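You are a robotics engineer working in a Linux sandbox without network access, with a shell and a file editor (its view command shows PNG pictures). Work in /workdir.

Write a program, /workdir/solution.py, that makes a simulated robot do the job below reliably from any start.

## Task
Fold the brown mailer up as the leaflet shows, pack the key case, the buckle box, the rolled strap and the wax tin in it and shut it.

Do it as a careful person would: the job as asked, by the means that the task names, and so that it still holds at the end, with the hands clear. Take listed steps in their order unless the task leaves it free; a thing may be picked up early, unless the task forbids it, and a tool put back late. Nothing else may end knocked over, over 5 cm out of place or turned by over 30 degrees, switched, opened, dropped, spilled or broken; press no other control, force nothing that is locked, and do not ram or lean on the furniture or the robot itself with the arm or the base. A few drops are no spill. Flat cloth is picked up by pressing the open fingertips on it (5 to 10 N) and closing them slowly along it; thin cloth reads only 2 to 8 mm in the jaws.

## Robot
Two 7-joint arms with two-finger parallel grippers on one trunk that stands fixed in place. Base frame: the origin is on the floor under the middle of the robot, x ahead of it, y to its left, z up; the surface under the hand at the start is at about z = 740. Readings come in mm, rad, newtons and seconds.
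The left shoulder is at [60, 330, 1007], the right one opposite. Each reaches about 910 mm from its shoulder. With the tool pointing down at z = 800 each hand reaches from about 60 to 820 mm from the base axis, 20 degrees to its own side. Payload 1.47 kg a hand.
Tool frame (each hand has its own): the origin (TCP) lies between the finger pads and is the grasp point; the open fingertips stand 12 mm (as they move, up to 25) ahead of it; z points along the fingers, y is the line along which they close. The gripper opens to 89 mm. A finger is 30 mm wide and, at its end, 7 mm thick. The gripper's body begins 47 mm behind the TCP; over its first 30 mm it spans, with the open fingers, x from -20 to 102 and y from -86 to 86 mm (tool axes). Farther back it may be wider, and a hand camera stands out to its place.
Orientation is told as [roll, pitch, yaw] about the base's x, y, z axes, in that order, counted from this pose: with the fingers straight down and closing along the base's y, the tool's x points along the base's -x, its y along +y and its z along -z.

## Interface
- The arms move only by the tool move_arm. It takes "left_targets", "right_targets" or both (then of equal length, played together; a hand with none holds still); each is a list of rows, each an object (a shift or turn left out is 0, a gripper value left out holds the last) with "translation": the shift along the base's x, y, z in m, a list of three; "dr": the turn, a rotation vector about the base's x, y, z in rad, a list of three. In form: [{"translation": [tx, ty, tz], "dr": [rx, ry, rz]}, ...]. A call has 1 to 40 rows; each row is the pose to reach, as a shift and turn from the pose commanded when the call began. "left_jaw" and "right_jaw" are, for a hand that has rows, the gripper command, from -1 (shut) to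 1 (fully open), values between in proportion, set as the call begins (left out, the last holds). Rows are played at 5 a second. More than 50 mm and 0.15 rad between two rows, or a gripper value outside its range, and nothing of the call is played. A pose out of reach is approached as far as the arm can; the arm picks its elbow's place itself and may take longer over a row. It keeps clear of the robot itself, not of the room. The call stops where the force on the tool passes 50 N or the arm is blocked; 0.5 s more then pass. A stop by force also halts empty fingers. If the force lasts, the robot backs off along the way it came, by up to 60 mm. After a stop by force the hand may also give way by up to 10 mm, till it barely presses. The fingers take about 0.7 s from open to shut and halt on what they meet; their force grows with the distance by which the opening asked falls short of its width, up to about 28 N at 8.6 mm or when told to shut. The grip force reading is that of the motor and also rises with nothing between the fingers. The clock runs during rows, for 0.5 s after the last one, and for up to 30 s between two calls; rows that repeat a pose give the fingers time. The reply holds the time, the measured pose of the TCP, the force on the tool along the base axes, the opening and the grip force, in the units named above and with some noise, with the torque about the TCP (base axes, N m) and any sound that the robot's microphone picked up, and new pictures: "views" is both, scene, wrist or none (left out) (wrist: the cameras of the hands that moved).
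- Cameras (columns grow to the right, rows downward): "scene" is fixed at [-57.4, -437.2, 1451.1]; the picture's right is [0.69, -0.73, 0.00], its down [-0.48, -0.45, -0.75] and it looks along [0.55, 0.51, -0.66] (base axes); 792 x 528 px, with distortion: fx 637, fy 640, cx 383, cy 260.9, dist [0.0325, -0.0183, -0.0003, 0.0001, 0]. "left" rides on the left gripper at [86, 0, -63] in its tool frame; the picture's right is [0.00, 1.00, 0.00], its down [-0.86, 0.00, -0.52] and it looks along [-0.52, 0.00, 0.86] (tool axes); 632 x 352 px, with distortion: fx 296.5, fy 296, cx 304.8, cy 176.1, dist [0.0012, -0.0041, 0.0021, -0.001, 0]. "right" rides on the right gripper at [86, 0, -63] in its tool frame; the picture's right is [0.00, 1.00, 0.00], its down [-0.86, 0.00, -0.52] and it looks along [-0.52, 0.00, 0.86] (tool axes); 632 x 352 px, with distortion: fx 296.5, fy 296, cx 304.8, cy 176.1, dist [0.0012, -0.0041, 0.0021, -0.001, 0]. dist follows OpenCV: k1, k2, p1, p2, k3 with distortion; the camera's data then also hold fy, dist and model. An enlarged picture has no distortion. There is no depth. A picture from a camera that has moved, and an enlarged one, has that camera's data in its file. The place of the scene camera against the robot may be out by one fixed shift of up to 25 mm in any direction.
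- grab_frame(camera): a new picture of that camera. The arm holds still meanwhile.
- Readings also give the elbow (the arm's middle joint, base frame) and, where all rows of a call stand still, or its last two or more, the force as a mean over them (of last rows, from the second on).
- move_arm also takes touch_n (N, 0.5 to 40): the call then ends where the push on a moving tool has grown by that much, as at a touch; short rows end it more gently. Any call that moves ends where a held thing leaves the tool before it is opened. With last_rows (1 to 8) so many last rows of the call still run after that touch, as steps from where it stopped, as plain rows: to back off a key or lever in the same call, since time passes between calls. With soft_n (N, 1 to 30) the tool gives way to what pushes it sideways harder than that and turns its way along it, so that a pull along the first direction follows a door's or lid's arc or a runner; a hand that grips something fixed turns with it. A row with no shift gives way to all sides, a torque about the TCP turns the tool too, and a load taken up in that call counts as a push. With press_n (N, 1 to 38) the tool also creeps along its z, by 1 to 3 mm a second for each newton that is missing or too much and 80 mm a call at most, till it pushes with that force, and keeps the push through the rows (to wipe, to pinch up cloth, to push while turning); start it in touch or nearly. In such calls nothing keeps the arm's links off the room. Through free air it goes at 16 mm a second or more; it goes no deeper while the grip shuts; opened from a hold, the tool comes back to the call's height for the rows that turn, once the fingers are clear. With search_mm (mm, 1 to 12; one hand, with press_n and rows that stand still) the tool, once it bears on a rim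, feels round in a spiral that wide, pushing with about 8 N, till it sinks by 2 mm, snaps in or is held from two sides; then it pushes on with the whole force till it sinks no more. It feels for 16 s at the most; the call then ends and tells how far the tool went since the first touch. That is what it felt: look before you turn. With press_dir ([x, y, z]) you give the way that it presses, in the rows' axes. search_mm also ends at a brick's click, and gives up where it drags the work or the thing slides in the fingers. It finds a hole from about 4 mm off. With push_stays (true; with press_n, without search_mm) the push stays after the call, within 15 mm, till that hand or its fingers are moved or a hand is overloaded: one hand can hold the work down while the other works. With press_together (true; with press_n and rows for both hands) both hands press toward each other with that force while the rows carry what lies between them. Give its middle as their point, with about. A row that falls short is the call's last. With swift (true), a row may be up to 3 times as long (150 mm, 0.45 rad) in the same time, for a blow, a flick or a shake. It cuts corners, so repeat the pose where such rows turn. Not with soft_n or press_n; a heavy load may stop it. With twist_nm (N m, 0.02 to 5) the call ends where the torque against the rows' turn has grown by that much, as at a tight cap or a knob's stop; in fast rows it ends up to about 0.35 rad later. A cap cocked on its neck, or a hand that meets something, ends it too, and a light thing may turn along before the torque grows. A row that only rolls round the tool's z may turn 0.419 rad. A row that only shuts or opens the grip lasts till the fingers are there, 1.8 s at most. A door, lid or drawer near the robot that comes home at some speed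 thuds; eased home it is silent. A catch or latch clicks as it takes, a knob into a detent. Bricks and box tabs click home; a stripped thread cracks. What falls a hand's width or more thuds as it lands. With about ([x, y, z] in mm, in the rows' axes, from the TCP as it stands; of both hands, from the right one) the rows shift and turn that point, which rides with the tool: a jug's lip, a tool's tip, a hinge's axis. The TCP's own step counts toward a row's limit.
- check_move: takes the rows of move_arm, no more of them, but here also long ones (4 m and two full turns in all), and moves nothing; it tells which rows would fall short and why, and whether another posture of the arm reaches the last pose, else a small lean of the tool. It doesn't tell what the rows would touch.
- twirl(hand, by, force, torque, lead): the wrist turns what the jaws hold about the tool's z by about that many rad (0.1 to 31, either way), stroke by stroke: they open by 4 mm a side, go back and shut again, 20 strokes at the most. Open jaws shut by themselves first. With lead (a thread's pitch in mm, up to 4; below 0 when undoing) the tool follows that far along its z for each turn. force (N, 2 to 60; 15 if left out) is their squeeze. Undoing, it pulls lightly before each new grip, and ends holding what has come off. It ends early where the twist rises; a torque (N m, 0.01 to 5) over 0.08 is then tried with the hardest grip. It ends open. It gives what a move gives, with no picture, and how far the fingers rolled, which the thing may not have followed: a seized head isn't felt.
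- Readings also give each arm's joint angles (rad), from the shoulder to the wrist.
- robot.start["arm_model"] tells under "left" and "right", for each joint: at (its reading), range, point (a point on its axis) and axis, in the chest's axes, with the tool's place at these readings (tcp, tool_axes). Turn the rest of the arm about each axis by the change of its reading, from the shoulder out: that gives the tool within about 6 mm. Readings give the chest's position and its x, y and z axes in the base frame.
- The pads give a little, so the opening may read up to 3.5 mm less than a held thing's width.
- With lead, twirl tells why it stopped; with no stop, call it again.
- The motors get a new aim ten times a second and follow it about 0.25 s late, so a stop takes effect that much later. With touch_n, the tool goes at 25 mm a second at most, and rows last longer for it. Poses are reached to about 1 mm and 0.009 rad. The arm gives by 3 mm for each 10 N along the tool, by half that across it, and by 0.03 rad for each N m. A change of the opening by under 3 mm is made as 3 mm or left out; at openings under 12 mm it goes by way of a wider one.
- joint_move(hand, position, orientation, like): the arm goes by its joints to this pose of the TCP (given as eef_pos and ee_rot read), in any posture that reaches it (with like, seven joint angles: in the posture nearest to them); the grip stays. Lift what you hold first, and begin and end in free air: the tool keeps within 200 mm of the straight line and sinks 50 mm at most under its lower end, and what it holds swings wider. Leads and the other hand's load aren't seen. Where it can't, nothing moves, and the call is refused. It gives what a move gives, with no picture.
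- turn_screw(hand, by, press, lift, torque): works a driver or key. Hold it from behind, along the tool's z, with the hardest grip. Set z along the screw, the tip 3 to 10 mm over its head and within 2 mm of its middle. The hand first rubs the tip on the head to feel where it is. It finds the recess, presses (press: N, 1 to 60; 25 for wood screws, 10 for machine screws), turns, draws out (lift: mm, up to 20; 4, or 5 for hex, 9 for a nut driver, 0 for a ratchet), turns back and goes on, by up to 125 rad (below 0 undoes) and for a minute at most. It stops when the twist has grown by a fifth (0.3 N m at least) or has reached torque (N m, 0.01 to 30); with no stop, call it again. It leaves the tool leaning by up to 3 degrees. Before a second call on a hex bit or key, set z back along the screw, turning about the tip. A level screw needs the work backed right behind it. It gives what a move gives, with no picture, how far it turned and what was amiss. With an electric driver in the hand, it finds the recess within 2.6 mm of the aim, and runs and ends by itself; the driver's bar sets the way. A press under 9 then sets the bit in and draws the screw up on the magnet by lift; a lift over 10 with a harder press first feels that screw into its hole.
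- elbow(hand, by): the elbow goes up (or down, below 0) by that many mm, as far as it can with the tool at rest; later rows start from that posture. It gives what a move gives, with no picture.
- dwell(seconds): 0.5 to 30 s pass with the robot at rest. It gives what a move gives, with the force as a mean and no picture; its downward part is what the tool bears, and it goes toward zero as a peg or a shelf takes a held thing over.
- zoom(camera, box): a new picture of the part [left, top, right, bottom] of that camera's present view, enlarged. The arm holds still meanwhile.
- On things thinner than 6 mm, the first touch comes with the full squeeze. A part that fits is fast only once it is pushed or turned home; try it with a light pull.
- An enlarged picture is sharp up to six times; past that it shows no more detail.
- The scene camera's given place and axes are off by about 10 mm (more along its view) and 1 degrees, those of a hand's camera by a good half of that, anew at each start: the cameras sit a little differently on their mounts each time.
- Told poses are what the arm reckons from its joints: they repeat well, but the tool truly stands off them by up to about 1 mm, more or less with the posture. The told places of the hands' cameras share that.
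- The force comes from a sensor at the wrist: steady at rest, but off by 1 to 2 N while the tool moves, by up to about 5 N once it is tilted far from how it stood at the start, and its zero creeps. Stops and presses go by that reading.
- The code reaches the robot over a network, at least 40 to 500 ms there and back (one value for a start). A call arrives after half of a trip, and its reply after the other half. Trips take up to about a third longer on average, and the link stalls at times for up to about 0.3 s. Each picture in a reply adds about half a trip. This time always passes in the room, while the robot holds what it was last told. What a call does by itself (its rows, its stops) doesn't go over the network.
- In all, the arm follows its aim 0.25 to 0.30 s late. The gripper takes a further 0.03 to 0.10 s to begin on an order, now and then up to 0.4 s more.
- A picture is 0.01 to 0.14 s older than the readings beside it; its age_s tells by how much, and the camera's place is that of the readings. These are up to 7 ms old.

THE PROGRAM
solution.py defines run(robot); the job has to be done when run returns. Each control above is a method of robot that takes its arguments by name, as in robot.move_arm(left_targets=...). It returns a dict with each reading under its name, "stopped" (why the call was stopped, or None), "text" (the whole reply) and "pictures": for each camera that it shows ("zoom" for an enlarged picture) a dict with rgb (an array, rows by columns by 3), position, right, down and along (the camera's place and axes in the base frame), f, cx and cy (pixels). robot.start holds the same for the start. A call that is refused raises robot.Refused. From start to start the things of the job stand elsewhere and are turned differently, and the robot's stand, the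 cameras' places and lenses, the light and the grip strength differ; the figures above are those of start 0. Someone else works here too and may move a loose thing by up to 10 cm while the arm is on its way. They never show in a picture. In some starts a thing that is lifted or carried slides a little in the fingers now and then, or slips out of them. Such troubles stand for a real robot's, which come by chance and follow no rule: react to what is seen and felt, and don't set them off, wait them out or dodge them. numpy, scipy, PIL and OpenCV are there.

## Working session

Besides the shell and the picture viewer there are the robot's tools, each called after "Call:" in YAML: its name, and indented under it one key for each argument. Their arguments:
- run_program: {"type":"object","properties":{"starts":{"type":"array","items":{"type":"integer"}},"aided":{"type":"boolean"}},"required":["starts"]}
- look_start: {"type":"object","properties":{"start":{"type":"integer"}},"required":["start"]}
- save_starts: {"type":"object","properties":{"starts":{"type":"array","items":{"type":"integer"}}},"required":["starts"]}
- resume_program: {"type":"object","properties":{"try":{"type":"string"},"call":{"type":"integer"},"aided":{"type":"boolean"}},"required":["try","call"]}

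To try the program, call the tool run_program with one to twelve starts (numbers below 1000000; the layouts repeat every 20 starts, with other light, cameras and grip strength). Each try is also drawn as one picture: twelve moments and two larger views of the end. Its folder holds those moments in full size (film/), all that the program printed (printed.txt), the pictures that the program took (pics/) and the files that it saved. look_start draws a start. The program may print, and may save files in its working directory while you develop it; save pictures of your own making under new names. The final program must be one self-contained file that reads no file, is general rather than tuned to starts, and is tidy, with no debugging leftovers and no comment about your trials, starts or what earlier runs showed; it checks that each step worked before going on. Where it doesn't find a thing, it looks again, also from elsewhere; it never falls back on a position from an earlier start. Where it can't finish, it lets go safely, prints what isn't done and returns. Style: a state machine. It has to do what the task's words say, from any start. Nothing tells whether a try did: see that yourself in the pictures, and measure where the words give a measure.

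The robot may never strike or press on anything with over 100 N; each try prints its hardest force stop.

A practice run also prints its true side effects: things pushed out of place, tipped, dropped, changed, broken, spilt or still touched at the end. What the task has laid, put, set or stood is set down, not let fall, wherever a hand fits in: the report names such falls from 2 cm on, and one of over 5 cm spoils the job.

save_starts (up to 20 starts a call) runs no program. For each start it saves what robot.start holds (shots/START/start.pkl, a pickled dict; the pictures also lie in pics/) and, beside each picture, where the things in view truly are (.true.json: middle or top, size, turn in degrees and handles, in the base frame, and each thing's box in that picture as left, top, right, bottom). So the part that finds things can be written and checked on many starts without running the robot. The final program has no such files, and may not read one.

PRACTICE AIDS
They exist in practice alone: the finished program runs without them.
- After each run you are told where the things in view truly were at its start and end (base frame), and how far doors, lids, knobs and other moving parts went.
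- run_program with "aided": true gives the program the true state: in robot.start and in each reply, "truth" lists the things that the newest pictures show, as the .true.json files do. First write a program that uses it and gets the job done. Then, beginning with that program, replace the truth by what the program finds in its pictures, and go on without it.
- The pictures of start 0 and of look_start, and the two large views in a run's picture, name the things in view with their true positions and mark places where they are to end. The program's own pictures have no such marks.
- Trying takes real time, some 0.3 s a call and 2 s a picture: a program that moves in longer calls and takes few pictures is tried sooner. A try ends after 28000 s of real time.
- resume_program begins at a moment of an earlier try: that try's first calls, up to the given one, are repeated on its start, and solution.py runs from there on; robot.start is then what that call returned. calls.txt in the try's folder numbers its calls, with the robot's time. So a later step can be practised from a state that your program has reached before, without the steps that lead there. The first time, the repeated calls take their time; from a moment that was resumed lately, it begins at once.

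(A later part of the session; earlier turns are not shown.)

Call:
run_program:
  starts: [24,39,35,21]
  aided: true

```text
start 24: the program ran to its end; ended at 1095 s after 504 calls; force stops 0; side effects: none; picture: runs/057_start24/film.png
truly, at the start (base frame, mm): brown mailer middle [400.0, 254.0, 741.0], turned -88.0 degrees; key case middle [279.0, -162.0, 758.0], turned 13.0 degrees; brown mailer inside top [404.0, 254.0, 743.0], turned -88.0 degrees; buckle box middle [298.0, -252.0, 759.0], turned 13.0 degrees; rolled strap middle [392.0, -230.0, 759.0], turned 13.0 degrees; wax tin middle [377.0, -139.0, 758.0], turned 13.0 degrees; spares board middle [333.0, -203.0, 744.0], turned 13.0 degrees; brown mailer right outer wall middle [405.0, 119.0, 741.0], turned to 0.0 degrees (shut 90.0, open 0.0); brown mailer back wall middle [496.0, 257.0, 741.0], turned to -0.0 degrees (shut 90.0, open 0.0); brown mailer right back ear middle [499.0, 129.0, 741.0], turned to 0.0 degrees (shut 90.0, open 0.0); brown mailer right wall top middle [406.0, 84.0, 741.0], turned to 0.0 degrees (shut 90.0, open 0.0); brown mailer front wall middle [305.0, 251.0, 741.0], turned to 0.0 degrees (shut 90.0, open 0.0); brown mailer right front ear middle [311.0, 122.0, 741.0], turned to -0.0 degrees (shut 90.0, open 0.0); brown mailer right inner wall middle [407.0, 50.0, 741.0], turned to 0.0 degrees (shut 90.0, open 0.0); brown mailer lid middle [590.0, 260.0, 741.0], turned to 0.0 degrees (shut 90.0, open 0.0); brown mailer right lid wing middle [595.0, 145.0, 741.0], turned to 0.0 degrees (shut 90.0, open 0.0)
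truly, at the end (base frame, mm): brown mailer left wall top middle [427.0, 222.0, 805.0], turned to 86.3 degrees (shut 90.0, open 0.0); brown mailer right wall top middle [485.0, 30.0, 805.0], turned to 89.9 degrees (shut 90.0, open 0.0); brown mailer left lid wing middle [430.0, 214.0, 779.0], turned to 89.0 degrees (shut 90.0, open 0.0); brown mailer right lid wing middle [482.0, 37.0, 779.0], turned to 89.0 degrees (shut 90.0, open 0.0); brown mailer left outer wall middle [427.0, 225.0, 773.0], turned to 89.6 degrees (shut 90.0, open 0.0); brown mailer right outer wall middle [486.0, 26.0, 773.0], turned to 89.6 degrees (shut 90.0, open 0.0); brown mailer left inner wall middle [429.0, 218.0, 774.0], turned to 93.0 degrees (shut 90.0, open 0.0); brown mailer right inner wall middle [484.0, 33.0, 773.0], turned to 89.4 degrees (shut 90.0, open 0.0); brown mailer lid middle [456.0, 126.0, 802.0], turned to 90.9 degrees (shut 90.0, open 0.0); brown mailer back wall middle [517.0, 144.0, 773.0], turned to 91.2 degrees (shut 90.0, open 0.0); brown mailer front wall middle [394.0, 107.0, 773.0], turned to 89.2 degrees (shut 90.0, open 0.0); brown mailer tuck flap middle [397.0, 108.0, 772.0], turned to 88.7 degrees (shut 90.0, open 0.0); spares board middle [336.0, -205.0, 744.0], turned 13.0 degrees
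truly, parts that move: brown mailer right outer wall turns from 90 (shut) to 0 (open) degrees: 0 at the start, 0 to 90.4 on the way, 89.6 at the end; brown mailer back wall turns from 90 (shut) to 0 (open) degrees: -0 at the start, -0 to 102.1 on the way, 91.2 at the end; brown mailer right back ear turns from 90 (shut) to 0 (open) degrees: 0 at the start, -1.8 to 136.5 on the way, 89.6 at the end; brown mailer right wall top turns from 90 (shut) to 0 (open) degrees: 0 at the start, -0.9 to 98.7 on the way, 89.9 at the end; brown mailer front wall turns from 90 (shut) to 0 (open) degrees: 0 at the start, 0 to 150.5 on the way, 89.2 at the end; brown mailer right front ear turns from 90 (shut) to 0 (open) degrees: -0 at the start, -36.3 to 138.4 on the way, 89.6 at the end; brown mailer right inner wall turns from 90 (shut) to 0 (open) degrees: 0 at the start, -0.3 to 110 on the way, 89.4 at the end; brown mailer lid turns from 90 (shut) to 0 (open) degrees: 0 at the start, -1.5 to 90.9 on the way, 90.9 at the end
[224] lift the right side: the finger slipped off the edge
239 lift the right side    look [475.3 209.1  16.7] misfit 0.002 0.5s err [ 1.3 -1.9 -1.3] {'RBE': (80, 71)} GUIDED None
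[256] lift the right side: the finger slipped off the edge
440 fold the wings in    look [502.  147.6  22.1] misfit 0.082 0.3s err [-0.   0.6  0.1]  GUIDED the mailer is not as expected
end check the box call 504 t 1095 shorts []

start 39: the program ran to its end; ended at 778 s after 400 calls; force stops 1, the hardest at 50 N; side effects: none; picture: runs/057_start39/film.png
truly, at the start (base frame, mm): brown mailer middle [550.0, 254.0, 741.0], turned -84.0 degrees; key case middle [623.0, -220.0, 758.0], turned -127.0 degrees; brown mailer inside top [554.0, 254.0, 743.0], turned -84.0 degrees; buckle box middle [550.0, -163.0, 759.0], turned -127.0 degrees; rolled strap middle [492.0, -241.0, 759.0], turned -127.0 degrees; wax tin middle [562.0, -301.0, 758.0], turned -127.0 degrees; brown mailer front wall middle [455.0, 244.0, 741.0], turned to 0.0 degrees (shut 90.0, open 0.0); brown mailer right front ear middle [470.0, 116.0, 741.0], turned to -0.0 degrees (shut 90.0, open 0.0); brown mailer right outer wall middle [564.0, 120.0, 741.0], turned to 0.0 degrees (shut 90.0, open 0.0); spares board middle [555.0, -223.0, 744.0], turned -127.0 degrees; brown mailer right wall top middle [568.0, 85.0, 741.0], turned to 0.0 degrees (shut 90.0, open 0.0); brown mailer back wall middle [645.0, 264.0, 741.0], turned to -0.0 degrees (shut 90.0, open 0.0); brown mailer right inner wall middle [571.0, 51.0, 741.0], turned to 0.0 degrees (shut 90.0, open 0.0); brown mailer right back ear middle [657.0, 136.0, 741.0], turned to 0.0 degrees (shut 90.0, open 0.0); brown mailer left front ear middle [442.0, 372.0, 741.0], turned to -0.0 degrees (shut 90.0, open 0.0); brown mailer left outer wall middle [535.0, 388.0, 741.0], turned to 0.0 degrees (shut 90.0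, open 0.0)
truly, at the end (base frame, mm): brown mailer middle [501.0, 154.0, 741.0], turned -68.0 degrees; key case middle [531.0, 104.0, 752.0], turned 23.0 degrees; brown mailer inside top [505.0, 155.0, 743.0], turned -68.0 degrees; buckle box middle [550.0, -163.0, 759.0], turned -127.0 degrees; rolled strap middle [492.0, -241.0, 759.0], turned -127.0 degrees; wax tin middle [562.0, -301.0, 758.0], turned -127.0 degrees; brown mailer left lid wing middle [520.0, 287.0, 868.0], turned to 0.9 degrees (shut 90.0, open 0.0); brown mailer tuck flap middle [570.0, 182.0, 957.0], turned to -0.8 degrees (shut 90.0, open 0.0); brown mailer front wall middle [442.0, 129.0, 773.0], turned to 89.4 degrees (shut 90.0, open 0.0); brown mailer left wall top middle [463.0, 246.0, 805.0], turned to 88.8 degrees (shut 90.0, open 0.0); brown mailer lid middle [564.0, 180.0, 867.0], turned to -2.8 degrees (shut 90.0, open 0.0); brown mailer left inner wall middle [464.0, 243.0, 774.0], turned to 90.5 degrees (shut 90.0, open 0.0); brown mailer left outer wall middle [462.0, 250.0, 773.0], turned to 89.6 degrees (shut 90.0, open 0.0); brown mailer right front ear middle [506.0, 48.0, 772.0], turned to 89.6 degrees (shut 90.0, open 0.0); brown mailer right wall top middle [539.0, 61.0, 805.0], turned to 86.6 degrees (shut 90.0, open 0.0); brown mailer right inner wall middle [538.0, 65.0, 774.0], turned to 92.8 degrees (shut 90.0, open 0.0)
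truly, parts that move: brown mailer front wall turns from 90 (shut) to 0 (open) degrees: 0 at the start, 0 to 151.5 on the way, 89.4 at the end; brown mailer right front ear turns from 90 (shut) to 0 (open) degrees: -0 at the start, -40.5 to 139.9 on the way, 89.6 at the end; brown mailer right outer wall turns from 90 (shut) to 0 (open) degrees: 0 at the start, 0 to 90.4 on the way, 89.6 at the end; brown mailer right wall top turns from 90 (shut) to 0 (open) degrees: 0 at the start, -0.7 to 98.8 on the way, 86.6 at the end; brown mailer back wall turns from 90 (shut) to 0 (open) degrees: -0 at the start, -0 to 99.5 on the way, 89.4 at the end; brown mailer right inner wall turns from 90 (shut) to 0 (open) degrees: 0 at the start, 0 to 109.6 on the way, 92.8 at the end; brown mailer right back ear turns from 90 (shut) to 0 (open) degrees: 0 at the start, -1 to 135.6 on the way, 89.6 at the end; brown mailer left front ear turns from 90 (shut) to 0 (open) degrees: -0 at the start, -40.5 to 140.4 on the way, 89.6 at the end
177 roll the left side in    look [469.3 212.   17.9] misfit 0.007 0.4s err [-0.7  3.  -0.1]  GUIDED None
[238] lift the right side: the finger slipped off the edge
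[350] pack the buckle box: the buckle box is not where it was seen
[375] pack the buckle box: the buckle box is not where it was seen
[400] pack the buckle box: the buckle box is not where it was seen
end recover call 400 t 778 shorts []

start 35: the program ran to its end; ended at 1079 s after 466 calls; force stops 1, the hardest at 50 N; side effects: none; picture: runs/057_start35/film.png
truly, at the start (base frame, mm): brown mailer middle [317.0, 176.0, 741.0], turned -93.0 degrees; key case middle [453.0, -264.0, 758.0], turned -162.0 degrees; brown mailer inside top [321.0, 176.0, 743.0], turned -93.0 degrees; buckle box middle [427.0, -176.0, 759.0], turned -162.0 degrees; rolled strap middle [335.0, -205.0, 759.0], turned -162.0 degrees; wax tin middle [357.0, -294.0, 758.0], turned -162.0 degrees; brown mailer right lid wing middle [501.0, 50.0, 741.0], turned to 0.0 degrees (shut 90.0, open 0.0); brown mailer right back ear middle [403.0, 42.0, 741.0], turned to 0.0 degrees (shut 90.0, open 0.0); brown mailer back wall middle [413.0, 171.0, 741.0], turned to -0.0 degrees (shut 90.0, open 0.0); brown mailer lid middle [506.0, 165.0, 741.0], turned to -0.0 degrees (shut 90.0, open 0.0); brown mailer right outer wall middle [309.0, 41.0, 741.0], turned to 0.0 degrees (shut 90.0, open 0.0); brown mailer tuck flap middle [596.0, 160.0, 741.0], turned to -0.0 degrees (shut 90.0, open 0.0); brown mailer right wall top middle [307.0, 7.0, 741.0], turned to 0.0 degrees (shut 90.0, open 0.0); brown mailer right inner wall middle [305.0, -28.0, 741.0], turned to 0.0 degrees (shut 90.0, open 0.0); brown mailer left lid wing middle [514.0, 280.0, 741.0], turned to 0.0 degrees (shut 90.0, open 0.0); brown mailer left back ear middle [419.0, 299.0, 741.0], turned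 to 0.0 degrees (shut 90.0, open 0.0)
truly, at the end (base frame, mm): brown mailer left wall top middle [429.0, 224.0, 805.0], turned to 88.5 degrees (shut 90.0, open 0.0); brown mailer right wall top middle [485.0, 32.0, 805.0], turned to 89.2 degrees (shut 90.0, open 0.0); brown mailer left lid wing middle [431.0, 217.0, 779.0], turned to 89.0 degrees (shut 90.0, open 0.0); brown mailer left outer wall middle [428.0, 227.0, 773.0], turned to 89.6 degrees (shut 90.0, open 0.0); brown mailer right lid wing middle [482.0, 39.0, 779.0], turned to 89.0 degrees (shut 90.0, open 0.0); brown mailer left inner wall middle [430.0, 220.0, 774.0], turned to 90.8 degrees (shut 90.0, open 0.0); brown mailer right outer wall middle [486.0, 28.0, 773.0], turned to 89.6 degrees (shut 90.0, open 0.0); brown mailer right inner wall middle [484.0, 35.0, 774.0], turned to 90.2 degrees (shut 90.0, open 0.0); brown mailer lid middle [457.0, 128.0, 802.0], turned to 90.9 degrees (shut 90.0, open 0.0); brown mailer back wall middle [518.0, 145.0, 773.0], turned to 91.2 degrees (shut 90.0, open 0.0); brown mailer front wall middle [395.0, 110.0, 773.0], turned to 89.2 degrees (shut 90.0, open 0.0); brown mailer tuck flap middle [398.0, 111.0, 772.0], turned to 88.7 degrees (shut 90.0, open 0.0); spares board middle [396.0, -225.0, 744.0], turned -162.0 degrees; mailer leaflet middle [866.0, 198.0, 873.0], turned -78.0 degrees
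truly, parts that move: brown mailer right lid wing turns from 90 (shut) to 0 (open) degrees: 0 at the start, 0 to 100.1 on the way, 89 at the end; brown mailer right back ear turns from 90 (shut) to 0 (open) degrees: 0 at the start, -1.1 to 136.8 on the way, 89.6 at the end; brown mailer back wall turns from 90 (shut) to 0 (open) degrees: -0 at the start, -0 to 100.6 on the way, 91.2 at the end; brown mailer lid turns from 90 (shut) to 0 (open) degrees: -0 at the start, -14.4 to 90.9 on the way, 90.9 at the end; brown mailer right outer wall turns from 90 (shut) to 0 (open) degrees: 0 at the start, 0 to 90.3 on the way, 89.6 at the end; brown mailer tuck flap turns from 90 (shut) to 0 (open) degrees: -0 at the start, -1.1 to 112.8 on the way, 88.7 at the end; brown mailer right wall top turns from 90 (shut) to 0 (open) degrees: 0 at the start, -0.7 to 99.4 on the way, 89.2 at the end; brown mailer right inner wall turns from 90 (shut) to 0 (open) degrees: 0 at the start, -0.4 to 107.9 on the way, 90.2 at the end
[236] lift the right side: the finger slipped off the edge
402 fold the wings in    look [504.  149.9  22.2] misfit 0.084 0.4s err [ 1.  -0.1  0.2]  GUIDED the mailer is not as expected
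end check the box call 466 t 1079 shorts []

start 21: the program ran to its end; ended at 1057 s after 499 calls; force stops 1, the hardest at 50 N; side effects: none; picture: runs/057_start21/film.png
truly, at the start (base frame, mm): brown mailer middle [551.0, 246.0, 741.0], turned -128.0 degrees; key case middle [620.0, -257.0, 758.0], turned 160.0 degrees; brown mailer inside top [554.0, 243.0, 743.0], turned -128.0 degrees; buckle box middle [653.0, -171.0, 759.0], turned 160.0 degrees; rolled strap middle [562.0, -138.0, 759.0], turned 160.0 degrees; wax tin middle [525.0, -223.0, 758.0], turned 160.0 degrees; spares board middle [597.0, -193.0, 744.0], turned 160.0 degrees; brown mailer right outer wall middle [467.0, 139.0, 741.0], turned to 0.0 degrees (shut 90.0, open 0.0); brown mailer right front ear middle [397.0, 203.0, 741.0], turned to -0.0 degrees (shut 90.0, open 0.0); brown mailer right wall top middle [446.0, 112.0, 741.0], turned to 0.0 degrees (shut 90.0, open 0.0); brown mailer right inner wall middle [425.0, 85.0, 741.0], turned to 0.0 degrees (shut 90.0, open 0.0); brown mailer right back ear middle [546.0, 86.0, 741.0], turned to 0.0 degrees (shut 90.0, open 0.0); brown mailer front wall middle [476.0, 304.0, 741.0], turned to 0.0 degrees (shut 90.0, open 0.0); brown mailer back wall middle [626.0, 187.0, 741.0], turned to -0.0 degrees (shut 90.0, open 0.0); lining middle [529.0, -506.0, 755.0], its own corners [[491.0, -536.0, 741.0], [441.0, -469.0, 741.0], [492.0, -467.0, 768.0], [611.0, -581.0, 741.0]], 31% lying open; brown mailer right lid wing middle [630.0, 37.0, 741.0], turned to 0.0 degrees (shut 90.0, open 0.0)
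truly, at the end (base frame, mm): brown mailer right wall top middle [470.0, 28.0, 805.0], turned to 85.8 degrees (shut 90.0, open 0.0); brown mailer left wall top middle [410.0, 220.0, 805.0], turned to 88.3 degrees (shut 90.0, open 0.0); brown mailer right lid wing middle [468.0, 36.0, 779.0], turned to 89.0 degrees (shut 90.0, open 0.0); brown mailer left lid wing middle [412.0, 212.0, 779.0], turned to 89.0 degrees (shut 90.0, open 0.0); brown mailer right outer wall middle [471.0, 25.0, 773.0], turned to 89.6 degrees (shut 90.0, open 0.0); brown mailer left outer wall middle [409.0, 223.0, 773.0], turned to 89.6 degrees (shut 90.0, open 0.0); brown mailer right inner wall middle [469.0, 32.0, 774.0], turned to 93.5 degrees (shut 90.0, open 0.0); brown mailer left inner wall middle [411.0, 216.0, 774.0], turned to 91.1 degrees (shut 90.0, open 0.0); brown mailer lid middle [440.0, 124.0, 802.0], turned to 90.9 degrees (shut 90.0, open 0.0); brown mailer front wall middle [379.0, 105.0, 773.0], turned to 89.2 degrees (shut 90.0, open 0.0); brown mailer tuck flap middle [382.0, 105.0, 772.0], turned to 88.7 degrees (shut 90.0, open 0.0); brown mailer back wall middle [501.0, 143.0, 773.0], turned to 91.2 degrees (shut 90.0, open 0.0); spares board middle [597.0, -193.0, 744.0], turned 160.0 degrees
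truly, parts that move: brown mailer right outer wall turns from 90 (shut) to 0 (open) degrees: 0 at the start, 0 to 90.4 on the way, 89.6 at the end; brown mailer right front ear turns from 90 (shut) to 0 (open) degrees: -0 at the start, -41.5 to 139 on the way, 89.6 at the end; brown mailer right wall top turns from 90 (shut) to 0 (open) degrees: 0 at the start, -0.7 to 99.7 on the way, 85.8 at the end; brown mailer right inner wall turns from 90 (shut) to 0 (open) degrees: 0 at the start, 0 to 108.6 on the way, 93.5 at the end; brown mailer right back ear turns from 90 (shut) to 0 (open) degrees: 0 at the start, -0.8 to 137.2 on the way, 89.6 at the end; brown mailer front wall turns from 90 (shut) to 0 (open) degrees: 0 at the start, 0 to 151.7 on the way, 89.2 at the end; brown mailer back wall turns from 90 (shut) to 0 (open) degrees: -0 at the start, -0 to 99.7 on the way, 91.2 at the end; brown mailer right lid wing turns from 90 (shut) to 0 (open) degrees: 0 at the start, 0 to 99.8 on the way, 89 at the end
176 roll the left side in    look [469.9 210.   17.3] misfit 0.003 0.5s err [-1.1  3.   0.3]  GUIDED None
379 fold the wings in    look [505.4 151.6  22.1] misfit 0.110 0.4s err [1.4 1.6 0.1]  GUIDED the mailer is not as expected
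478 place it for packing    look [446.4 125.1  16.7] misfit 0.224 0.4s err [-0.6  1.1 -0.3] {'lid': (15, 91), 'tuck': (-8, 89)} GUIDED the mailer is not as expected
[481] place it for packing: the right hand holds 32.6 mm
end check the box call 499 t 1057 shorts []
```

```bash
cd /workdir && t=runs/057_start35/trace.txt; sed -n '/== place the blank/,/== raise the front/p' $t | cut -c1-140; sed -n '/== tip the lid/,/== roll the right/p' $t | cut -c1-150
```

```text
== place the blank at call 23 t48
24 t53 L[-0 -0 0]w0 R[-0 -0 0]w0 (317,176,-0) -3/0 
   look [317.1 175.8  -3.6] misfit 0.002 0.2s err [ 0.1 -0.2 -0.6] 
   goal [433.1 203.8  17.9]
31 t66 L[0 2 3]w0 R[-2 -1 3]w0 (317,176,-0) -3/0 
32 t71 L[-2 -2 4]w0 R[-2 -1 4]w0 (431,203,0) 18/0 
33 t72 L[-0 0 0]w0 R[-0 -0 0]w0 (431,203,0) 18/0 
== raise the back wall at call 33 t72
34 t75 L[-0 0 0]w60 R[-0 -0 0]w0 (431,203,0) 18/0 
   look [431.6 203.1  18.3] misfit 0.003 0.2s err [0.6 0.1 0.3] 
42 t90 L[0 0 0]w60 R[-2 1 19]w0 (431,203,-0) 18/0 
43 t91 L[0 0 0]w60 R[-4 0 29]w0 (431,203,-0) 18/0 
45 t95 L[-0 1 4]w60 R[-4 0 28]w0 (431,203,-0) 18/0 
46 t97 L[8 2 3]w62 R[-4 -0 29]w0 (431,203,-0) 18/0 
47 t100 L[9 2 0]w62 R[-5 -0 29]w0 (431,203,-0) 18/0 lid=2
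48 t102 L[7 2 0]w62 R[-5 -0 29]w0 (431,203,-0) 18/0 back=4 lid=4
49 t104 L[8 1 1]w62 R[-5 -0 29]w0 (431,203,-0) 19/0 back=7 lid=7
50 t106 L[7 2 1]w62 R[-5 -0 29]w0 (431,203,-0) 19/0 back=12 lid=13
51 t109 L[6 2 2]w62 R[-5 -0 29]w0 (431,203,-0) 19/0 back=21 lid=16
53 t116 L[0 0 0]w60 R[-4 -0 28]w0 (431,203,-0) 19/0 back=5 lid=2 LW=1
54 t118 L[2 1 0]w61 R[-4 -0 28]w0 (431,203,-0) 19/0 
55 t127 L[1 0 0]w60 R[-4 -0 28]w0 (431,203,-0) 19/0 back=100 lid=11 LW=5
56 t128 L[1 0 0]w60 R[-4 -0 28]w0 (431,203,-0) 19/0 
57 t131 L[0 -0 0]w60 R[-5 -0 29]w0 (431,203,-0) 19/0 back=48 lid=4 LW=1
58 t136 L[0 -0 0]w60 R[-1 -0 -0]w0 (431,203,-0) 19/0 
60 t140 L[0 -0 0]w60 R[-3 -2 20]w0 (431,203,0) 19/0 
61 t141 L[0 0 0]w60 R[-0 0 28]w0 (431,203,0) 19/0 
62 t148 L[1 -0 1]w60 R[-0 0 28]w0 (431,203,0) 19/0 lid=12 LW=6
64 t158 L[0 0 0]w60 R[-0 0 28]w0 (431,203,0) 19/0 lid=4 LW=2
65 t160 L[-0 -0 0]w60 R[-1 -0 -0]w0 (431,203,0) 19/0 back=75
== raise the front wall at call 65 t160
== tip the lid back at call 204 t504
   look [473.4 210.8  17.4] misfit 0.002 0.4s err [ 0.4 -0.2 -0.6] {'RBE': (80, 72)}
213 t519 L[-1 1 14]w0 R[-1 -0 -0]w0 (473,211,-0) 18/0 
214 t520 L[1 0 19]w0 R[-1 -0 -1]w0 (473,211,-0) 18/0 
215 t526 L[1 0 19]w0 R[-2 -0 1]w0 (473,211,-0) 18/0 lid=-14
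216 t529 L[1 0 19]w0 R[-1 -0 -0]w0 (473,211,-0) 18/0 lid=-3
217 t531 L[0 0 0]w0 R[-1 -0 -0]w0 (473,211,-0) 18/0 
== lift the right side at call 217 t531
221 t541 L[0 1 1]w0 R[-1 -0 -0]w0 (473,211,-0) 18/0 back=88
   look [474.9 209.6  17.3] misfit 0.002 0.5s err [ 1.9 -1.4 -0.7] {'RBE': (80, 72)}
226 t547 L[0 1 27]w0 R[-1 -0 -0]w0 (473,211,-0) 18/0 
227 t549 L[1 2 35]w0 R[-1 -0 -0]w0 (473,211,-0) 18/0 
229 t552 L[1 2 35]w0 R[-1 -0 2]w0 (473,211,-0) 18/0 
230 t555 L[2 2 35]w0 R[-4 1 -0]w0 (473,211,-0) 18/0 
231 t556 L[2 2 35]w0 R[-6 0 -0]w0 (473,211,-0) 18/0 
232 t558 L[2 2 35]w0 R[-6 -1 -1]w0 (473,211,-0) 18/0 RO=4
233 t561 L[2 2 35]w0 R[-7 -1 -1]w0 (473,211,-0) 18/0 RO=8
234 t563 L[2 2 35]w0 R[-6 -1 -2]w0 (473,211,-0) 18/0 RO=12 RT=3
235 t565 L[2 2 35]w0 R[-2 -1 -1]w0 (473,211,-0) 18/0 RO=1 RT=-0 RI=0
!!  Trouble('the finger slipped off the edge')
== recover at call 236 t568
237 t570 L[-1 1 4]w0 R[-1 -0 -0]w0 (473,211,-0) 18/0 
238 t572 L[0 1 1]w0 R[-0 -0 -0]w0 (473,211,-0) 18/0 
   measure [473.8 210.2  17.5] misfit 0.009 3.5s err [ 0.8 -0.8 -0.5] {'RBE': (80, 72)}
== lift the right side at call 245 t584
   look [475.2 209.5  17.3] misfit 0.002 0.4s err [ 2.2 -1.5 -0.7] {'RBE': (80, 72)}
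254 t604 L[2 1 27]w0 R[-1 -0 -0]w0 (473,211,-0) 18/0 
255 t606 L[2 2 33]w0 R[-1 -0 -0]w0 (473,211,-0) 18/0 
257 t609 L[2 1 33]w0 R[-1 -1 2]w0 (473,211,-0) 18/0 
258 t612 L[2 1 33]w0 R[-3 1 -0]w0 (473,211,-0) 18/0 
259 t613 L[2 1 33]w0 R[-7 0 -0]w0 (473,211,-0) 18/0 
260 t615 L[2 1 33]w0 R[-6 0 -0]w0 (473,211,-0) 18/0 
261 t617 L[2 1 33]w0 R[-6 0 -1]w0 (473,211,-0) 18/0 RO=5
262 t619 L[2 1 33]w0 R[-6 0 -1]w0 (473,211,-0) 18/0 RO=9
263 t622 L[2 1 33]w0 R[-6 -0 -1]w0 (473,211,-0) 18/0 RO=14 RT=2
264 t624 L[2 1 33]w0 R[-5 -1 -2]w0 (474,211,-0) 18/0 RO=19 RT=6 RI=5
265 t627 L[2 1 33]w0 R[-7 -2 -1]w0 (474,211,-0) 18/0 RBE=74 back=85 RO=28 RT=8
266 t629 L[3 1 32]w0 R[-6 -2 -0]w0 (474,211,-0) 18/0 RBE=81 RO=37 RFE=82
267 t633 L[3 1 33]w0 R[-6 -2 -0]w0 (474,211,-0) 18/0 
268 t635 L[2 1 32]w0 R[-0 -0 -0]w0 (474,211,-0) 18/0 RBE=79 RO=14 RT=0 RI=0 RFE=80
269 t638 L[0 1 1]w0 R[-1 0 0]w0 (473,211,-0) 18/0 
== roll the right side in at call 269 t638
```

```bash
cd /workdir && t=runs/057_start35/trace.txt; sed -n '/== roll the right/,$p' $t | cut -c1-175
```

```text
== roll the right side in at call 269 t638
   look [474.3 209.8  18. ] misfit 0.005 0.5s err [ 1.3 -1.2 -0. ] 
274 t644 L[-1 -0 23]w0 R[-1 -0 0]w0 (473,211,-0) 18/0 
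275 t646 L[1 3 26]w0 R[-1 -0 -0]w0 (473,211,-0) 18/0 
276 t651 L[0 2 26]w0 R[-1 -1 0]w0 (473,211,-0) 18/0 RT=7 RI=6 RFE=89
277 t652 L[-0 2 25]w0 R[-1 -1 0]w60 (473,211,-0) 18/0 
278 t657 L[-0 2 25]w0 R[-2 -0 2]w60 (473,211,-0) 18/0 RO=90 RT=64 RI=13
279 t659 L[-0 2 25]w0 R[-0 -0 2]w54 (473,211,-0) 18/0 RBE=90 RT=92 RI=11
280 t661 L[-0 2 25]w0 R[-1 0 3]w46 (473,211,-0) 18/0 RT=99 RI=22
281 t663 L[-0 2 25]w0 R[-1 1 3]w40 (473,211,-0) 18/0 RI=41
282 t665 L[-0 2 25]w0 R[-1 1 2]w34 (473,211,-0) 18/0 RI=53
283 t667 L[-0 2 25]w0 R[-1 1 2]w26 (473,211,-0) 18/0 RI=60
284 t670 L[-0 2 25]w0 R[-1 -0 4]w10 (474,210,-0) 18/0 RT=72 RI=108
285 t673 L[0 2 25]w0 R[-3 -0 9]w10 (474,210,-0) 18/0 
286 t674 L[-0 2 25]w0 R[-1 -0 -0]w30 (474,210,-0) 18/0 RT=78 RI=101
288 t678 L[-0 2 26]w0 R[-1 -0 -0]w0 (474,210,-0) 18/0 
289 t679 L[0 2 26]w0 R[-1 -0 -0]w0 (474,210,-0) 18/0 
290 t681 L[0 2 26]w0 R[-2 -0 15]w0 (474,210,-0) 18/0 RT=83 RI=96 front=89 heard: click, click
291 t682 L[1 1 24]w0 R[0 -0 21]w0 (474,210,-0) 18/0 RT=89 RI=91
292 t685 L[0 1 24]w0 R[-0 -0 21]w0 (474,210,-0) 18/0 
293 t687 L[0 0 24]w0 R[-0 -0 -0]w0 (474,210,-0) 18/0 back=89
294 t689 L[0 1 0]w0 R[-1 -0 -0]w0 (473,210,-0) 18/0 
== place it for packing at call 294 t689
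295 t692 L[0 1 1]w0 R[-1 -0 0]w34 (473,210,-0) 18/0 
297 t697 L[2 14 -2]w0 R[-3 -13 3]w34 (473,210,-0) 18/0 
   look [474.2 209.4  17.9] misfit 0.003 0.3s err [ 1.2 -0.6 -0.1] 
300 t700 L[6 14 -14]w0 R[-6 -14 15]w34 (473,210,-0) 18/0 
   goal [500. 150.  22.]
301 t702 L[1 1 0]w0 R[-2 -1 0]w34 (473,210,-0) 18/0  STOP stopped in row 5 (right hand): the force on the tool passed its limit at 50 N (the reading
302 t704 L[0 1 1]w0 R[-1 -0 0]w3 (475,211,2) 18/2 
303 t707 L[0 1 1]w0 R[-1 4 12]w3 (503,151,0) 22/0 
304 t709 L[0 1 1]w0 R[-1 -0 -0]w24 (502,151,-0) 22/0 
== pack the key case at call 305 t711
313 t731 L[-0 1 0]w0 R[-0 -0 -0]w70 (502,151,-0) 22/0 
   good key case [ 444.  -267.1  742.2] 17.0 share 0.91 moved [-8.5 -3.1 -2.8] err [-9.  -3.1 -6.2] -1.0
   good key case [ 443.9 -266.6  740.5] 17.0 share 0.91 moved [-0.1  0.5 -1.8] err [-9.1 -2.6 -8. ] -1.0
318 t738 L[0 1 0]w0 R[-0 -0 0]w70 (502,151,-0) 22/0  STOP stopped in row 7 (right hand): the force on the tool changed by as much as was asked; the 
319 t739 L[-0 1 0]w0 R[-1 -1 7]w50 (502,151,-0) 22/0 
320 t741 L[-0 1 0]w0 R[-1 -0 -0]w50 (502,151,-0) 22/0 
   look [503.3 151.1  22.2] misfit 0.007 0.3s err [1.3 0.1 0.2] 
   good key case [527.3 132.9 823.3] 22.2 share 0.92 moved [ 0.7  0.3 -1.2] err [ 8.3  2.9 -5.2] 0.2
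327 t757 L[-0 1 0]w0 R[-0 -0 0]w50 (502,151,-0) 22/0  STOP stopped in row 11 (right hand): the force on the tool changed by as much as was asked; the
328 t760 L[-0 1 1]w0 R[-1 -0 0]w55 (502,151,-0) 22/0 
330 t767 L[-0 1 1]w0 R[-0 -0 -0]w16 (502,151,-0) 22/0 
   MOVED key case [519.0, 130.0, 752.0] -> [532.0, 101.0, 752.0] 22.0 0
332 t772 L[0 1 1]w0 R[-1 -0 0]w16 (503,149,-0) 22/0 
== pack the buckle box at call 333 t774
336 t781 L[0 1 1]w0 R[-0 -0 -0]w60 (503,149,-0) 22/0 
   good buckle box [ 423.8 -174.5  747. ] 18.0 share 0.99 moved [-3.2  0.   2. ] err [-2.2 -1.5 -2. ] 0.0
   good buckle box [ 423.8 -174.5  746.8] 18.0 share 0.98 moved [ 0.   0.  -0.2] err [-2.2 -1.5 -2.2] 0.0
342 t789 L[0 1 1]w0 R[-0 -0 0]w40 (503,149,-0) 22/0 
   look [504.  149.3  22.2] misfit 0.004 0.5s err [1.  0.3 0.2] 
   good buckle box [475.3 170.  824.1] 22.1 share 1.01 moved [-0.2 -0.1 -0. ] err [ 1.3  1.  -1.9] 0.1
350 t808 L[0 0 1]w0 R[-0 -1 0]w40 (503,149,-0) 22/0  STOP stopped in row 11 (right hand): the force on the tool changed by as much as was asked; the
351 t810 L[0 1 1]w0 R[-0 -0 -0]w45 (503,149,-0) 22/0 
353 t816 L[-0 1 1]w0 R[-0 -0 0]w16 (503,149,-0) 22/0 
   MOVED buckle box [473.0, 169.0, 753.0] -> [461.0, 200.0, 753.0] 22.0 0
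355 t821 L[-0 1 1]w0 R[-0 -1 -0]w16 (503,150,-0) 22/0 
== pack the rolled strap at call 356 t823
359 t831 L[-0 1 1]w0 R[-0 -1 -0]w72 (503,150,-0) 22/0 
   good rolled strap [ 334.5 -203.5  748.2] 0.0 share 0.99 moved [1.5 0.5 3.2] err [ 0.5 -0.5 -0.8] -18.0
   good rolled strap [ 335.  -203.5  748.2] 0.0 share 0.99 moved [0.5 0.  0. ] err [ 1.  -0.5 -0.8] -18.0
365 t839 L[-0 1 1]w0 R[-1 -0 0]w50 (503,150,-0) 22/0 
   look [504.1 150.   22.2] misfit 0.005 0.4s err [ 1.1 -0.   0.2] 
   good rolled strap [524.3 173.5 825.1] 10.1 share 1.00 moved [-0.3 -0.   1. ] err [0.2 0.5 0.1] -44.9
373 t855 L[-0 1 1]w0 R[-0 -0 0]w50 (503,150,-0) 22/0  STOP stopped in row 10 (right hand): the force on the tool changed by as much as was asked; the
374 t857 L[-0 1 1]w0 R[-0 -0 -0]w56 (503,150,-0) 22/0 
== pack the wax tin at call 375 t859
378 t865 L[-0 1 1]w0 R[-0 -0 -0]w64 (503,150,-0) 22/0 
   good wax tin [ 357.  -291.5  748.8] 0.0 share 0.85 moved [2.  2.  3.8] err [ 0.   0.5 -0.2] -18.0
   good wax tin [ 358.5 -293.5  745.8] 0.0 share 0.92 moved [ 1.5 -2.  -3. ] err [ 1.5 -1.5 -3.2] -18.0
384 t873 L[-0 1 1]w0 R[-0 -0 0]w44 (503,150,-0) 22/0 
   look [504.  149.9  22.2] misfit 0.006 0.5s err [ 1.  -0.1  0.2] 
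   good wax tin [480.  145.5 824.1] 22.3 share 0.97 moved [-0.7 -0.3 -0.2] err [ 2.   0.6 -2.9] -48.7
392 t890 L[-0 1 1]w0 R[-1 -0 0]w44 (503,150,-0) 22/0  STOP stopped in row 11 (right hand): the force on the tool changed by as much as was asked; the
393 t892 L[-0 1 1]w0 R[-1 -0 -0]w49 (503,150,-0) 22/0 
== check the goods at call 394 t894
395 t899 L[-0 1 1]w0 R[-0 -0 0]w0 (503,150,-0) 22/0 
   good key case [533.2  96.3 743. ] 21.2 share 0.75 moved [-5.9 -6.7  0. ] err [-0.8 -2.7  0.5] -2.8
   good buckle box [461.2 199.9 743. ] 19.2 share 0.91 moved [-1.4 -0.6  0. ] err [ 1.2 -1.1  0. ] -2.8
   good rolled strap [524.9 172.5 743. ] 10.2 share 1.00 moved [ 0.2 -1.   0. ] err [-0.1 -0.5  0. ] -44.8
   good wax tin [478.5 144.9 743. ] 22.2 share 0.80 moved [-1.4 -0.6  0. ] err [ 0.5 -0.1  0. ] -48.8
== fold the wings in at call 396 t899
397 t902 L[-0 1 1]w40 R[-0 -0 0]w40 (503,150,-0) 22/0 
   look [504.  149.9  22.2] misfit 0.084 0.4s err [ 1.  -0.1  0.2]  GUIDED the mailer is not as expected
406 t919 L[-0 1 1]w3 R[-0 -0 -0]w3 (502,150,0) 22/0 lid=-0
407 t925 L[-0 -2 1]w3 R[-0 2 -0]w3 (504,150,0) 22/0 RW=100 LW=99
408 t926 L[-0 1 1]w12 R[-0 -1 -0]w3 (504,149,0) 22/0 LW=93
409 t928 L[-0 2 0]w12 R[-0 -1 -0]w3 (504,151,0) 22/0 
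410 t930 L[-0 0 1]w3 R[-0 0 -0]w3 (504,151,0) 22/0 LW=100
411 t931 L[-0 1 1]w3 R[-0 -1 -0]w12 (504,153,0) 22/0 RW=92
412 t933 L[0 2 1]w3 R[-1 -1 -0]w12 (506,152,0) 23/0 
413 t935 L[0 -0 1]w3 R[-1 1 -0]w3 (506,151,0) 23/0 RW=100
   MOVED wax tin [478.0, 144.0, 752.0] -> [474.0, 144.0, 752.0] -109.0 0
414 t939 L[-0 -2 2]w3 R[-1 3 -0]w3 (505,151,0) 22/0 
415 t941 L[-0 -1 2]w3 R[-1 3 -0]w3 (505,151,0) 22/0 RW=91 LW=90
416 t942 L[-0 1 1]w14 R[-0 -1 1]w3 (507,151,0) 22/1 LW=88
417 t946 L[-0 0 1]w14 R[-0 -0 0]w3 (506,151,0) 22/0 lid=42
418 t951 L[-0 1 1]w0 R[-0 -0 -0]w3 (506,151,0) 22/0 
419 t954 L[2 1 4]w0 R[-1 -0 -0]w3 (505,151,0) 22/0 
420 t955 L[1 1 4]w0 R[-0 0 -0]w14 (505,151,-0) 22/0 RW=88
421 t959 L[1 1 3]w0 R[0 -0 -0]w14 (503,150,-0) 23/0 back=91
422 t964 L[1 0 5]w0 R[-0 -0 -0]w14 (503,150,-0) 23/0 lid=68
423 t968 L[-0 1 1]w0 R[-0 -0 -0]w14 (502,150,-0) 23/0 lid=51
== fold the tuck at call 423 t968
424 t969 L[-0 1 1]w56 R[-0 -0 -0]w14 (502,150,-0) 23/0 
   look [502.2 149.   22.5] misfit 0.004 0.3s err [ 0.2 -1.  -0.5] 
430 t980 L[0 1 1]w56 R[-1 1 -0]w14 (499,149,-0) 23/0 
431 t983 L[-0 1 1]w56 R[-1 0 -0]w50 (499,149,-0) 23/0 
432 t985 L[-0 1 1]w56 R[-1 1 -0]w3 (499,149,-0) 23/0 lid=44
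433 t987 L[3 2 2]w56 R[-5 -0 5]w3 (499,148,0) 23/0 
434 t995 L[6 1 0]w56 R[-8 -1 4]w3 (499,149,-0) 23/0 lid=46 tuck=95
436 t1002 L[0 1 1]w56 R[-1 0 1]w3 (498,149,-0) 23/0 tuck=53
437 t1004 L[-0 1 1]w56 R[-1 0 -0]w24 (498,149,-0) 23/0 
== shut the lid at call 438 t1007
   look [498.4 148.1  22.7] misfit 0.006 0.3s err [ 0.4 -0.9 -0.3] 
442 t1015 L[-0 1 1]w56 R[-0 -0 -0]w54 (498,149,-0) 23/0 
443 t1019 L[-0 1 1]w56 R[-1 0 1]w54 (497,149,-0) 23/0 lid=50 tuck=68
444 t1022 L[1 1 1]w56 R[-2 -0 2]w54 (498,148,-0) 23/0 lid=54 tuck=86
445 t1025 L[3 2 2]w56 R[-4 0 1]w55 (498,148,-0) 23/0 tuck=111
446 t1027 L[3 2 2]w56 R[-2 -0 3]w55 (498,148,-0) 23/0 lid=58 tuck=113
447 t1030 L[1 1 2]w56 R[0 0 2]w56 (497,148,-0) 23/0 lid=64 tuck=111
448 t1032 L[0 1 1]w56 R[-1 -1 4]w56 (497,148,-0) 23/0 lid=67 tuck=110
   MOVED key case [527.0, 97.0, 752.0] -> [515.0, 89.0, 752.0] 23.0 0
   MOVED buckle box [451.0, 198.0, 753.0] -> [441.0, 195.0, 753.0] 20.0 0
   MOVED rolled strap [518.0, 171.0, 753.0] -> [508.0, 165.0, 753.0] -126.0 0
   MOVED wax tin [467.0, 140.0, 752.0] -> [455.0, 135.0, 752.0] -111.0 0
450 t1039 L[-0 1 2]w56 R[2 0 2]w54 (485,141,-0) 21/0 lid=76 tuck=100 STOP stopped in row 7 (right hand): the held thing left the tool; the commanded pose is now the
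   MOVED key case [515.0, 89.0, 752.0] -> [482.0, 72.0, 752.0] 18.0 0
   MOVED buckle box [441.0, 195.0, 753.0] -> [418.0, 187.0, 753.0] 15.0 0
   MOVED rolled strap [508.0, 165.0, 753.0] -> [482.0, 151.0, 753.0] -131.0 0
   MOVED wax tin [455.0, 135.0, 752.0] -> [427.0, 126.0, 752.0] -116.0 0
451 t1045 L[-0 1 1]w56 R[4 -0 8]w56 (458,128,-0) 16/0 lid=91 tuck=89
452 t1046 L[-0 1 1]w56 R[-0 -0 -0]w54 (457,128,-0) 16/0  STOP stopped in row 3 (right hand): the held thing left the tool; the commanded pose is now the
454 t1051 L[-0 1 1]w56 R[0 0 -0]w0 (457,128,-0) 16/0 
455 t1057 L[-0 1 1]w56 R[1 -0 3]w0 (457,128,-0) 16/0 
456 t1059 L[-0 1 1]w56 R[-0 -0 -1]w0 (457,128,-0) 16/0 
== check the box at call 456 t1059
   measure [457.6 127.1  15.9] misfit 0.014 3.4s err [ 0.6 -0.9 -0.1] 
```

```bash
cd /workdir && grep -n "rear\|sign" dev/c3.py | cut -c1-220; for s in 24 39 21; do echo "## $s"; grep -n "good \|MOVED spares\|!!\|passed its" runs/057_start$s/trace.txt | cut -c1-150; done; ls runs/057_start39/pics | head -5; ls runs/057_start39/pics | wc -l
```

```text
56:    last=corner(71,104,33); u=(folded('lid',{'back':90,'lid':71}).inverse()@last)(vec(0,27*np.sign(last.R[0,1]),tip_reach(54)))[0]-127
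## 24
140:!!  Trouble('the finger slipped off the edge')
160:!!  Trouble('the finger slipped off the edge')
212:   good key case [ 285.8 -160.6  738.8] 12.0 share 0.96 moved [ 7.8  1.7 -6.2] err [ 6.8  1.4 -9.8] -1.0
213:   good key case [ 285.8 -160.6  741. ] 13.0 share 0.94 moved [0.  0.  2.2] err [ 6.8  1.4 -7.5] -0.0
220:   good key case [525.3 129.8 822.9] 22.1 share 0.92 moved [ 0.5  0.2 -1. ] err [ 7.3  2.9 -4.6] 0.1
228:   good buckle box [ 294.9 -257.5  748. ] -168.0 share 0.92 moved [-1.1 -4.3  3. ] err [-6.1 -1.5 -1. ] -1.0
229:   good buckle box [ 293.9 -257.7  747. ] -168.0 share 0.84 moved [-1.  -0.2 -1. ] err [-7.1 -1.7 -2. ] -1.0
232:   good buckle box [467.4 165.3 823.6] 22.4 share 1.00 moved [-5.8 -2.4 -0. ] err [ 1.4  1.2 -2.4] 0.4
239:   good rolled strap [ 395.5 -233.5  749.5] 0.0 share 0.97 moved [ 4.  -2.5  4.5] err [-0.5  0.5  0.5] -13.0
240:   good rolled strap [ 396.  -233.5  748.8] 0.0 share 0.97 moved [ 0.5  0.  -0.8] err [ 0.   0.5 -0.2] -13.0
243:   good rolled strap [522.2 170.9 823.5] 9.9 share 1.00 moved [ 0.   0.  -0.7] err [ 0.1 -0.1 -0.5] -34.1
248:   good wax tin [ 383.  -144.   748.8] 0.0 share 0.88 moved [2.  1.  3.8] err [ 1.   0.  -0.2] -12.0
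249:   good wax tin [ 383.5 -144.   746.8] 0.0 share 0.91 moved [ 0.5  0.  -2. ] err [ 1.5  0.  -2.2] -12.0
252:   good wax tin [478.8 143.5 821.3] 22.1 share 0.97 moved [ 0.5  0.2 -2.5] err [ 2.8  1.5 -3.7] -18.9
257:   good key case [533.8  94.7 743. ] 28.0 share 0.67 moved [-3.1 -5.6  0. ] err [-0.2 -2.3  0.5] 3.0
258:   good buckle box [458.7 199.3 743. ] 22.1 share 0.94 moved [-2.1  1.3  0. ] err [-0.3 -0.7  0. ] 1.1
259:   good rolled strap [523.4 169.9 743. ] 10.1 share 1.00 moved [ 0.7 -0.9  0. ] err [ 0.4 -0.1  0. ] -33.9
260:   good wax tin [475.3 141.6 743. ] 22.1 share 0.77 moved [-2.6 -1.6  0. ] err [ 0.3 -0.4  0. ] -18.9
## 39
148:!!  Trouble('the finger slipped off the edge')
194:302 t619 L[-1 0 -0]w0 R[0 -0 -0]w34 (475,210,-0) 19/0  STOP stopped in row 5 (right hand): the force on the tool passed its limit at 50 N (the rea
200:   good key case [ 620.3 -224.7  742.5] 53.0 share 0.91 moved [-5.7 -5.7 -2.5] err [-2.7 -4.7 -6. ] 0.0
201:   good key case [ 620.3 -224.7  743.5] 53.0 share 0.90 moved [0. 0. 1.] err [-2.7 -4.7 -5. ] 0.0
205:   good key case [528.4 138.9 821.9] 22.8 share 0.92 moved [ 3.2  1.3 -2.3] err [ 8.4  4.  -4.6] 0.8
213:   good buckle box [400.5 -73.  449. ] 8.0 share -0.44 moved [ 116.    14.5 -296. ] err [-149.5   90.  -300. ] -45.0
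214:   good buckle box [269.7  -8.1 681. ] -18.5 share -0.41 moved [ 50.7   0.9 -64. ] err [-280.3  154.9  -68. ] -71.5
215:   good buckle box [304.   27.6 651. ] -9.5 share -0.66 moved [ 84.5 -16.4 -94. ] err [-246.   190.6  -98. ] -62.5
216:!!  Trouble('the buckle box is not where it was seen')
220:   good buckle box [263.3  50.1 669. ] -69.5 share -0.30 moved [ 43.8   6.1 -76. ] err [-286.7  213.1  -80. ] 57.5
221:   good buckle box [311.1  30.6 616. ] 164.0 share -0.41 moved [  92.1  -47.7 -129. ] err [-238.9  193.6 -133. ] -69.0
222:   good buckle box [290.9  90.1 605. ] -124.0 share -0.36 moved [  72.1  -11.8 -140. ] err [-259.1  253.1 -144. ] 3.0
223:!!  Trouble('the buckle box is not where it was seen')
227:   good buckle box [263.   98.6 660. ] -104.0 share -0.17 moved [ 44.3  -3.3 -85. ] err [-287.   261.6  -89. ] 23.0
228:   good buckle box [294.2  77.1 649. ] -19.0 share -0.49 moved [ 80.2 -40.9 -96. ] err [-255.8  240.1 -100. ] -72.0
229:   good buckle box [286.5  75.2 663. ] -22.0 share -0.46 moved [ 67.5 -52.8 -82. ] err [-263.5  238.2  -86. ] -75.0
230:!!  Trouble('the buckle box is not where it was seen')
## 21
183:275 t597 L[-0 0 0]w0 R[0 -0 -0]w34 (474,207,-0) 18/0  STOP stopped in row 5 (right hand): the force on the tool passed its limit at 50 N (the read
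189:   good key case [ 627.6 -258.9  743.5] 160.0 share 0.91 moved [ 7.7 -2.3 -1.5] err [ 7.6 -1.9 -5. ] 0.0
190:   good key case [ 628.6 -259.3  742.5] 161.0 share 0.90 moved [ 0.9 -0.3 -1. ] err [ 8.6 -2.3 -6. ] 1.0
194:   good key case [528.1 134.6 823.7] 22.4 share 0.89 moved [-0.5 -0.2 -0. ] err [ 8.1  3.5 -3.8] 0.4
202:   good buckle box [ 655.6 -171.1  746.8] -19.5 share 1.01 moved [ 0.1 -1.1  1.8] err [ 2.6 -0.1 -2.2] 0.5
203:   good buckle box [ 655.6 -171.1  747. ] -19.5 share 0.99 moved [0.  0.  0.2] err [ 2.6 -0.1 -2. ] 0.5
206:   good buckle box [476.7 171.5 825.1] 22.2 share 0.99 moved [-0.2 -0.1  1. ] err [ 1.6  1.6 -0.9] 0.2
214:   good rolled strap [ 563.5 -140.   748. ] 0.0 share 0.98 moved [ 0.  -3.5  3. ] err [ 1.5 -2.  -1. ] 20.0
215:   good rolled strap [ 563.5 -140.   748. ] 0.0 share 0.98 moved [0. 0. 0.] err [ 1.5 -2.  -1. ] 20.0
218:   good rolled strap [526.3 174.  824.6] 10.4 share 1.01 moved [0. 0. 0.] err [ 3.2  1.  -0.4] -41.6
223:   good wax tin [ 527.5 -222.5  746. ] 0.0 share 0.88 moved [1. 0. 1.] err [ 2.5  0.5 -3. ] 20.0
224:   good wax tin [ 529.  -223.5  744.5] 0.0 share 0.92 moved [ 1.5 -1.  -1.5] err [ 4.  -0.5 -4.5] 20.0
227:   good wax tin [482.1 146.9 823.8] 22.0 share 0.97 moved [ 0.5  0.2 -0.3] err [ 4.1  1.9 -4.2] -4.0
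231:   good key case [536.3  97.2 743. ] 22.2 share 0.74 moved [-4.6 -7.3  0. ] err [ 1.3 -1.8  0.5] -1.8
232:   good buckle box [462.3 201.5 743. ] 21.1 share 0.94 moved [-1.9 -0.8  0. ] err [ 1.3 -1.5  0. ] 0.1
233:   good rolled strap [524.1 173.6 743. ] 10.1 share 1.00 moved [-1.9 -0.8  0. ] err [ 1.1 -0.4  0. ] -41.9
234:   good wax tin [477.7 144.1 743. ] 22.1 share 0.81 moved [-3.6 -3.1  0. ] err [ 0.7 -0.9  0. ] -3.9
317:!!  Trouble('the right hand holds 32.6 mm')
000_left.json
000_left.png
000_right.json
000_right.png
000_scene.json
130
```

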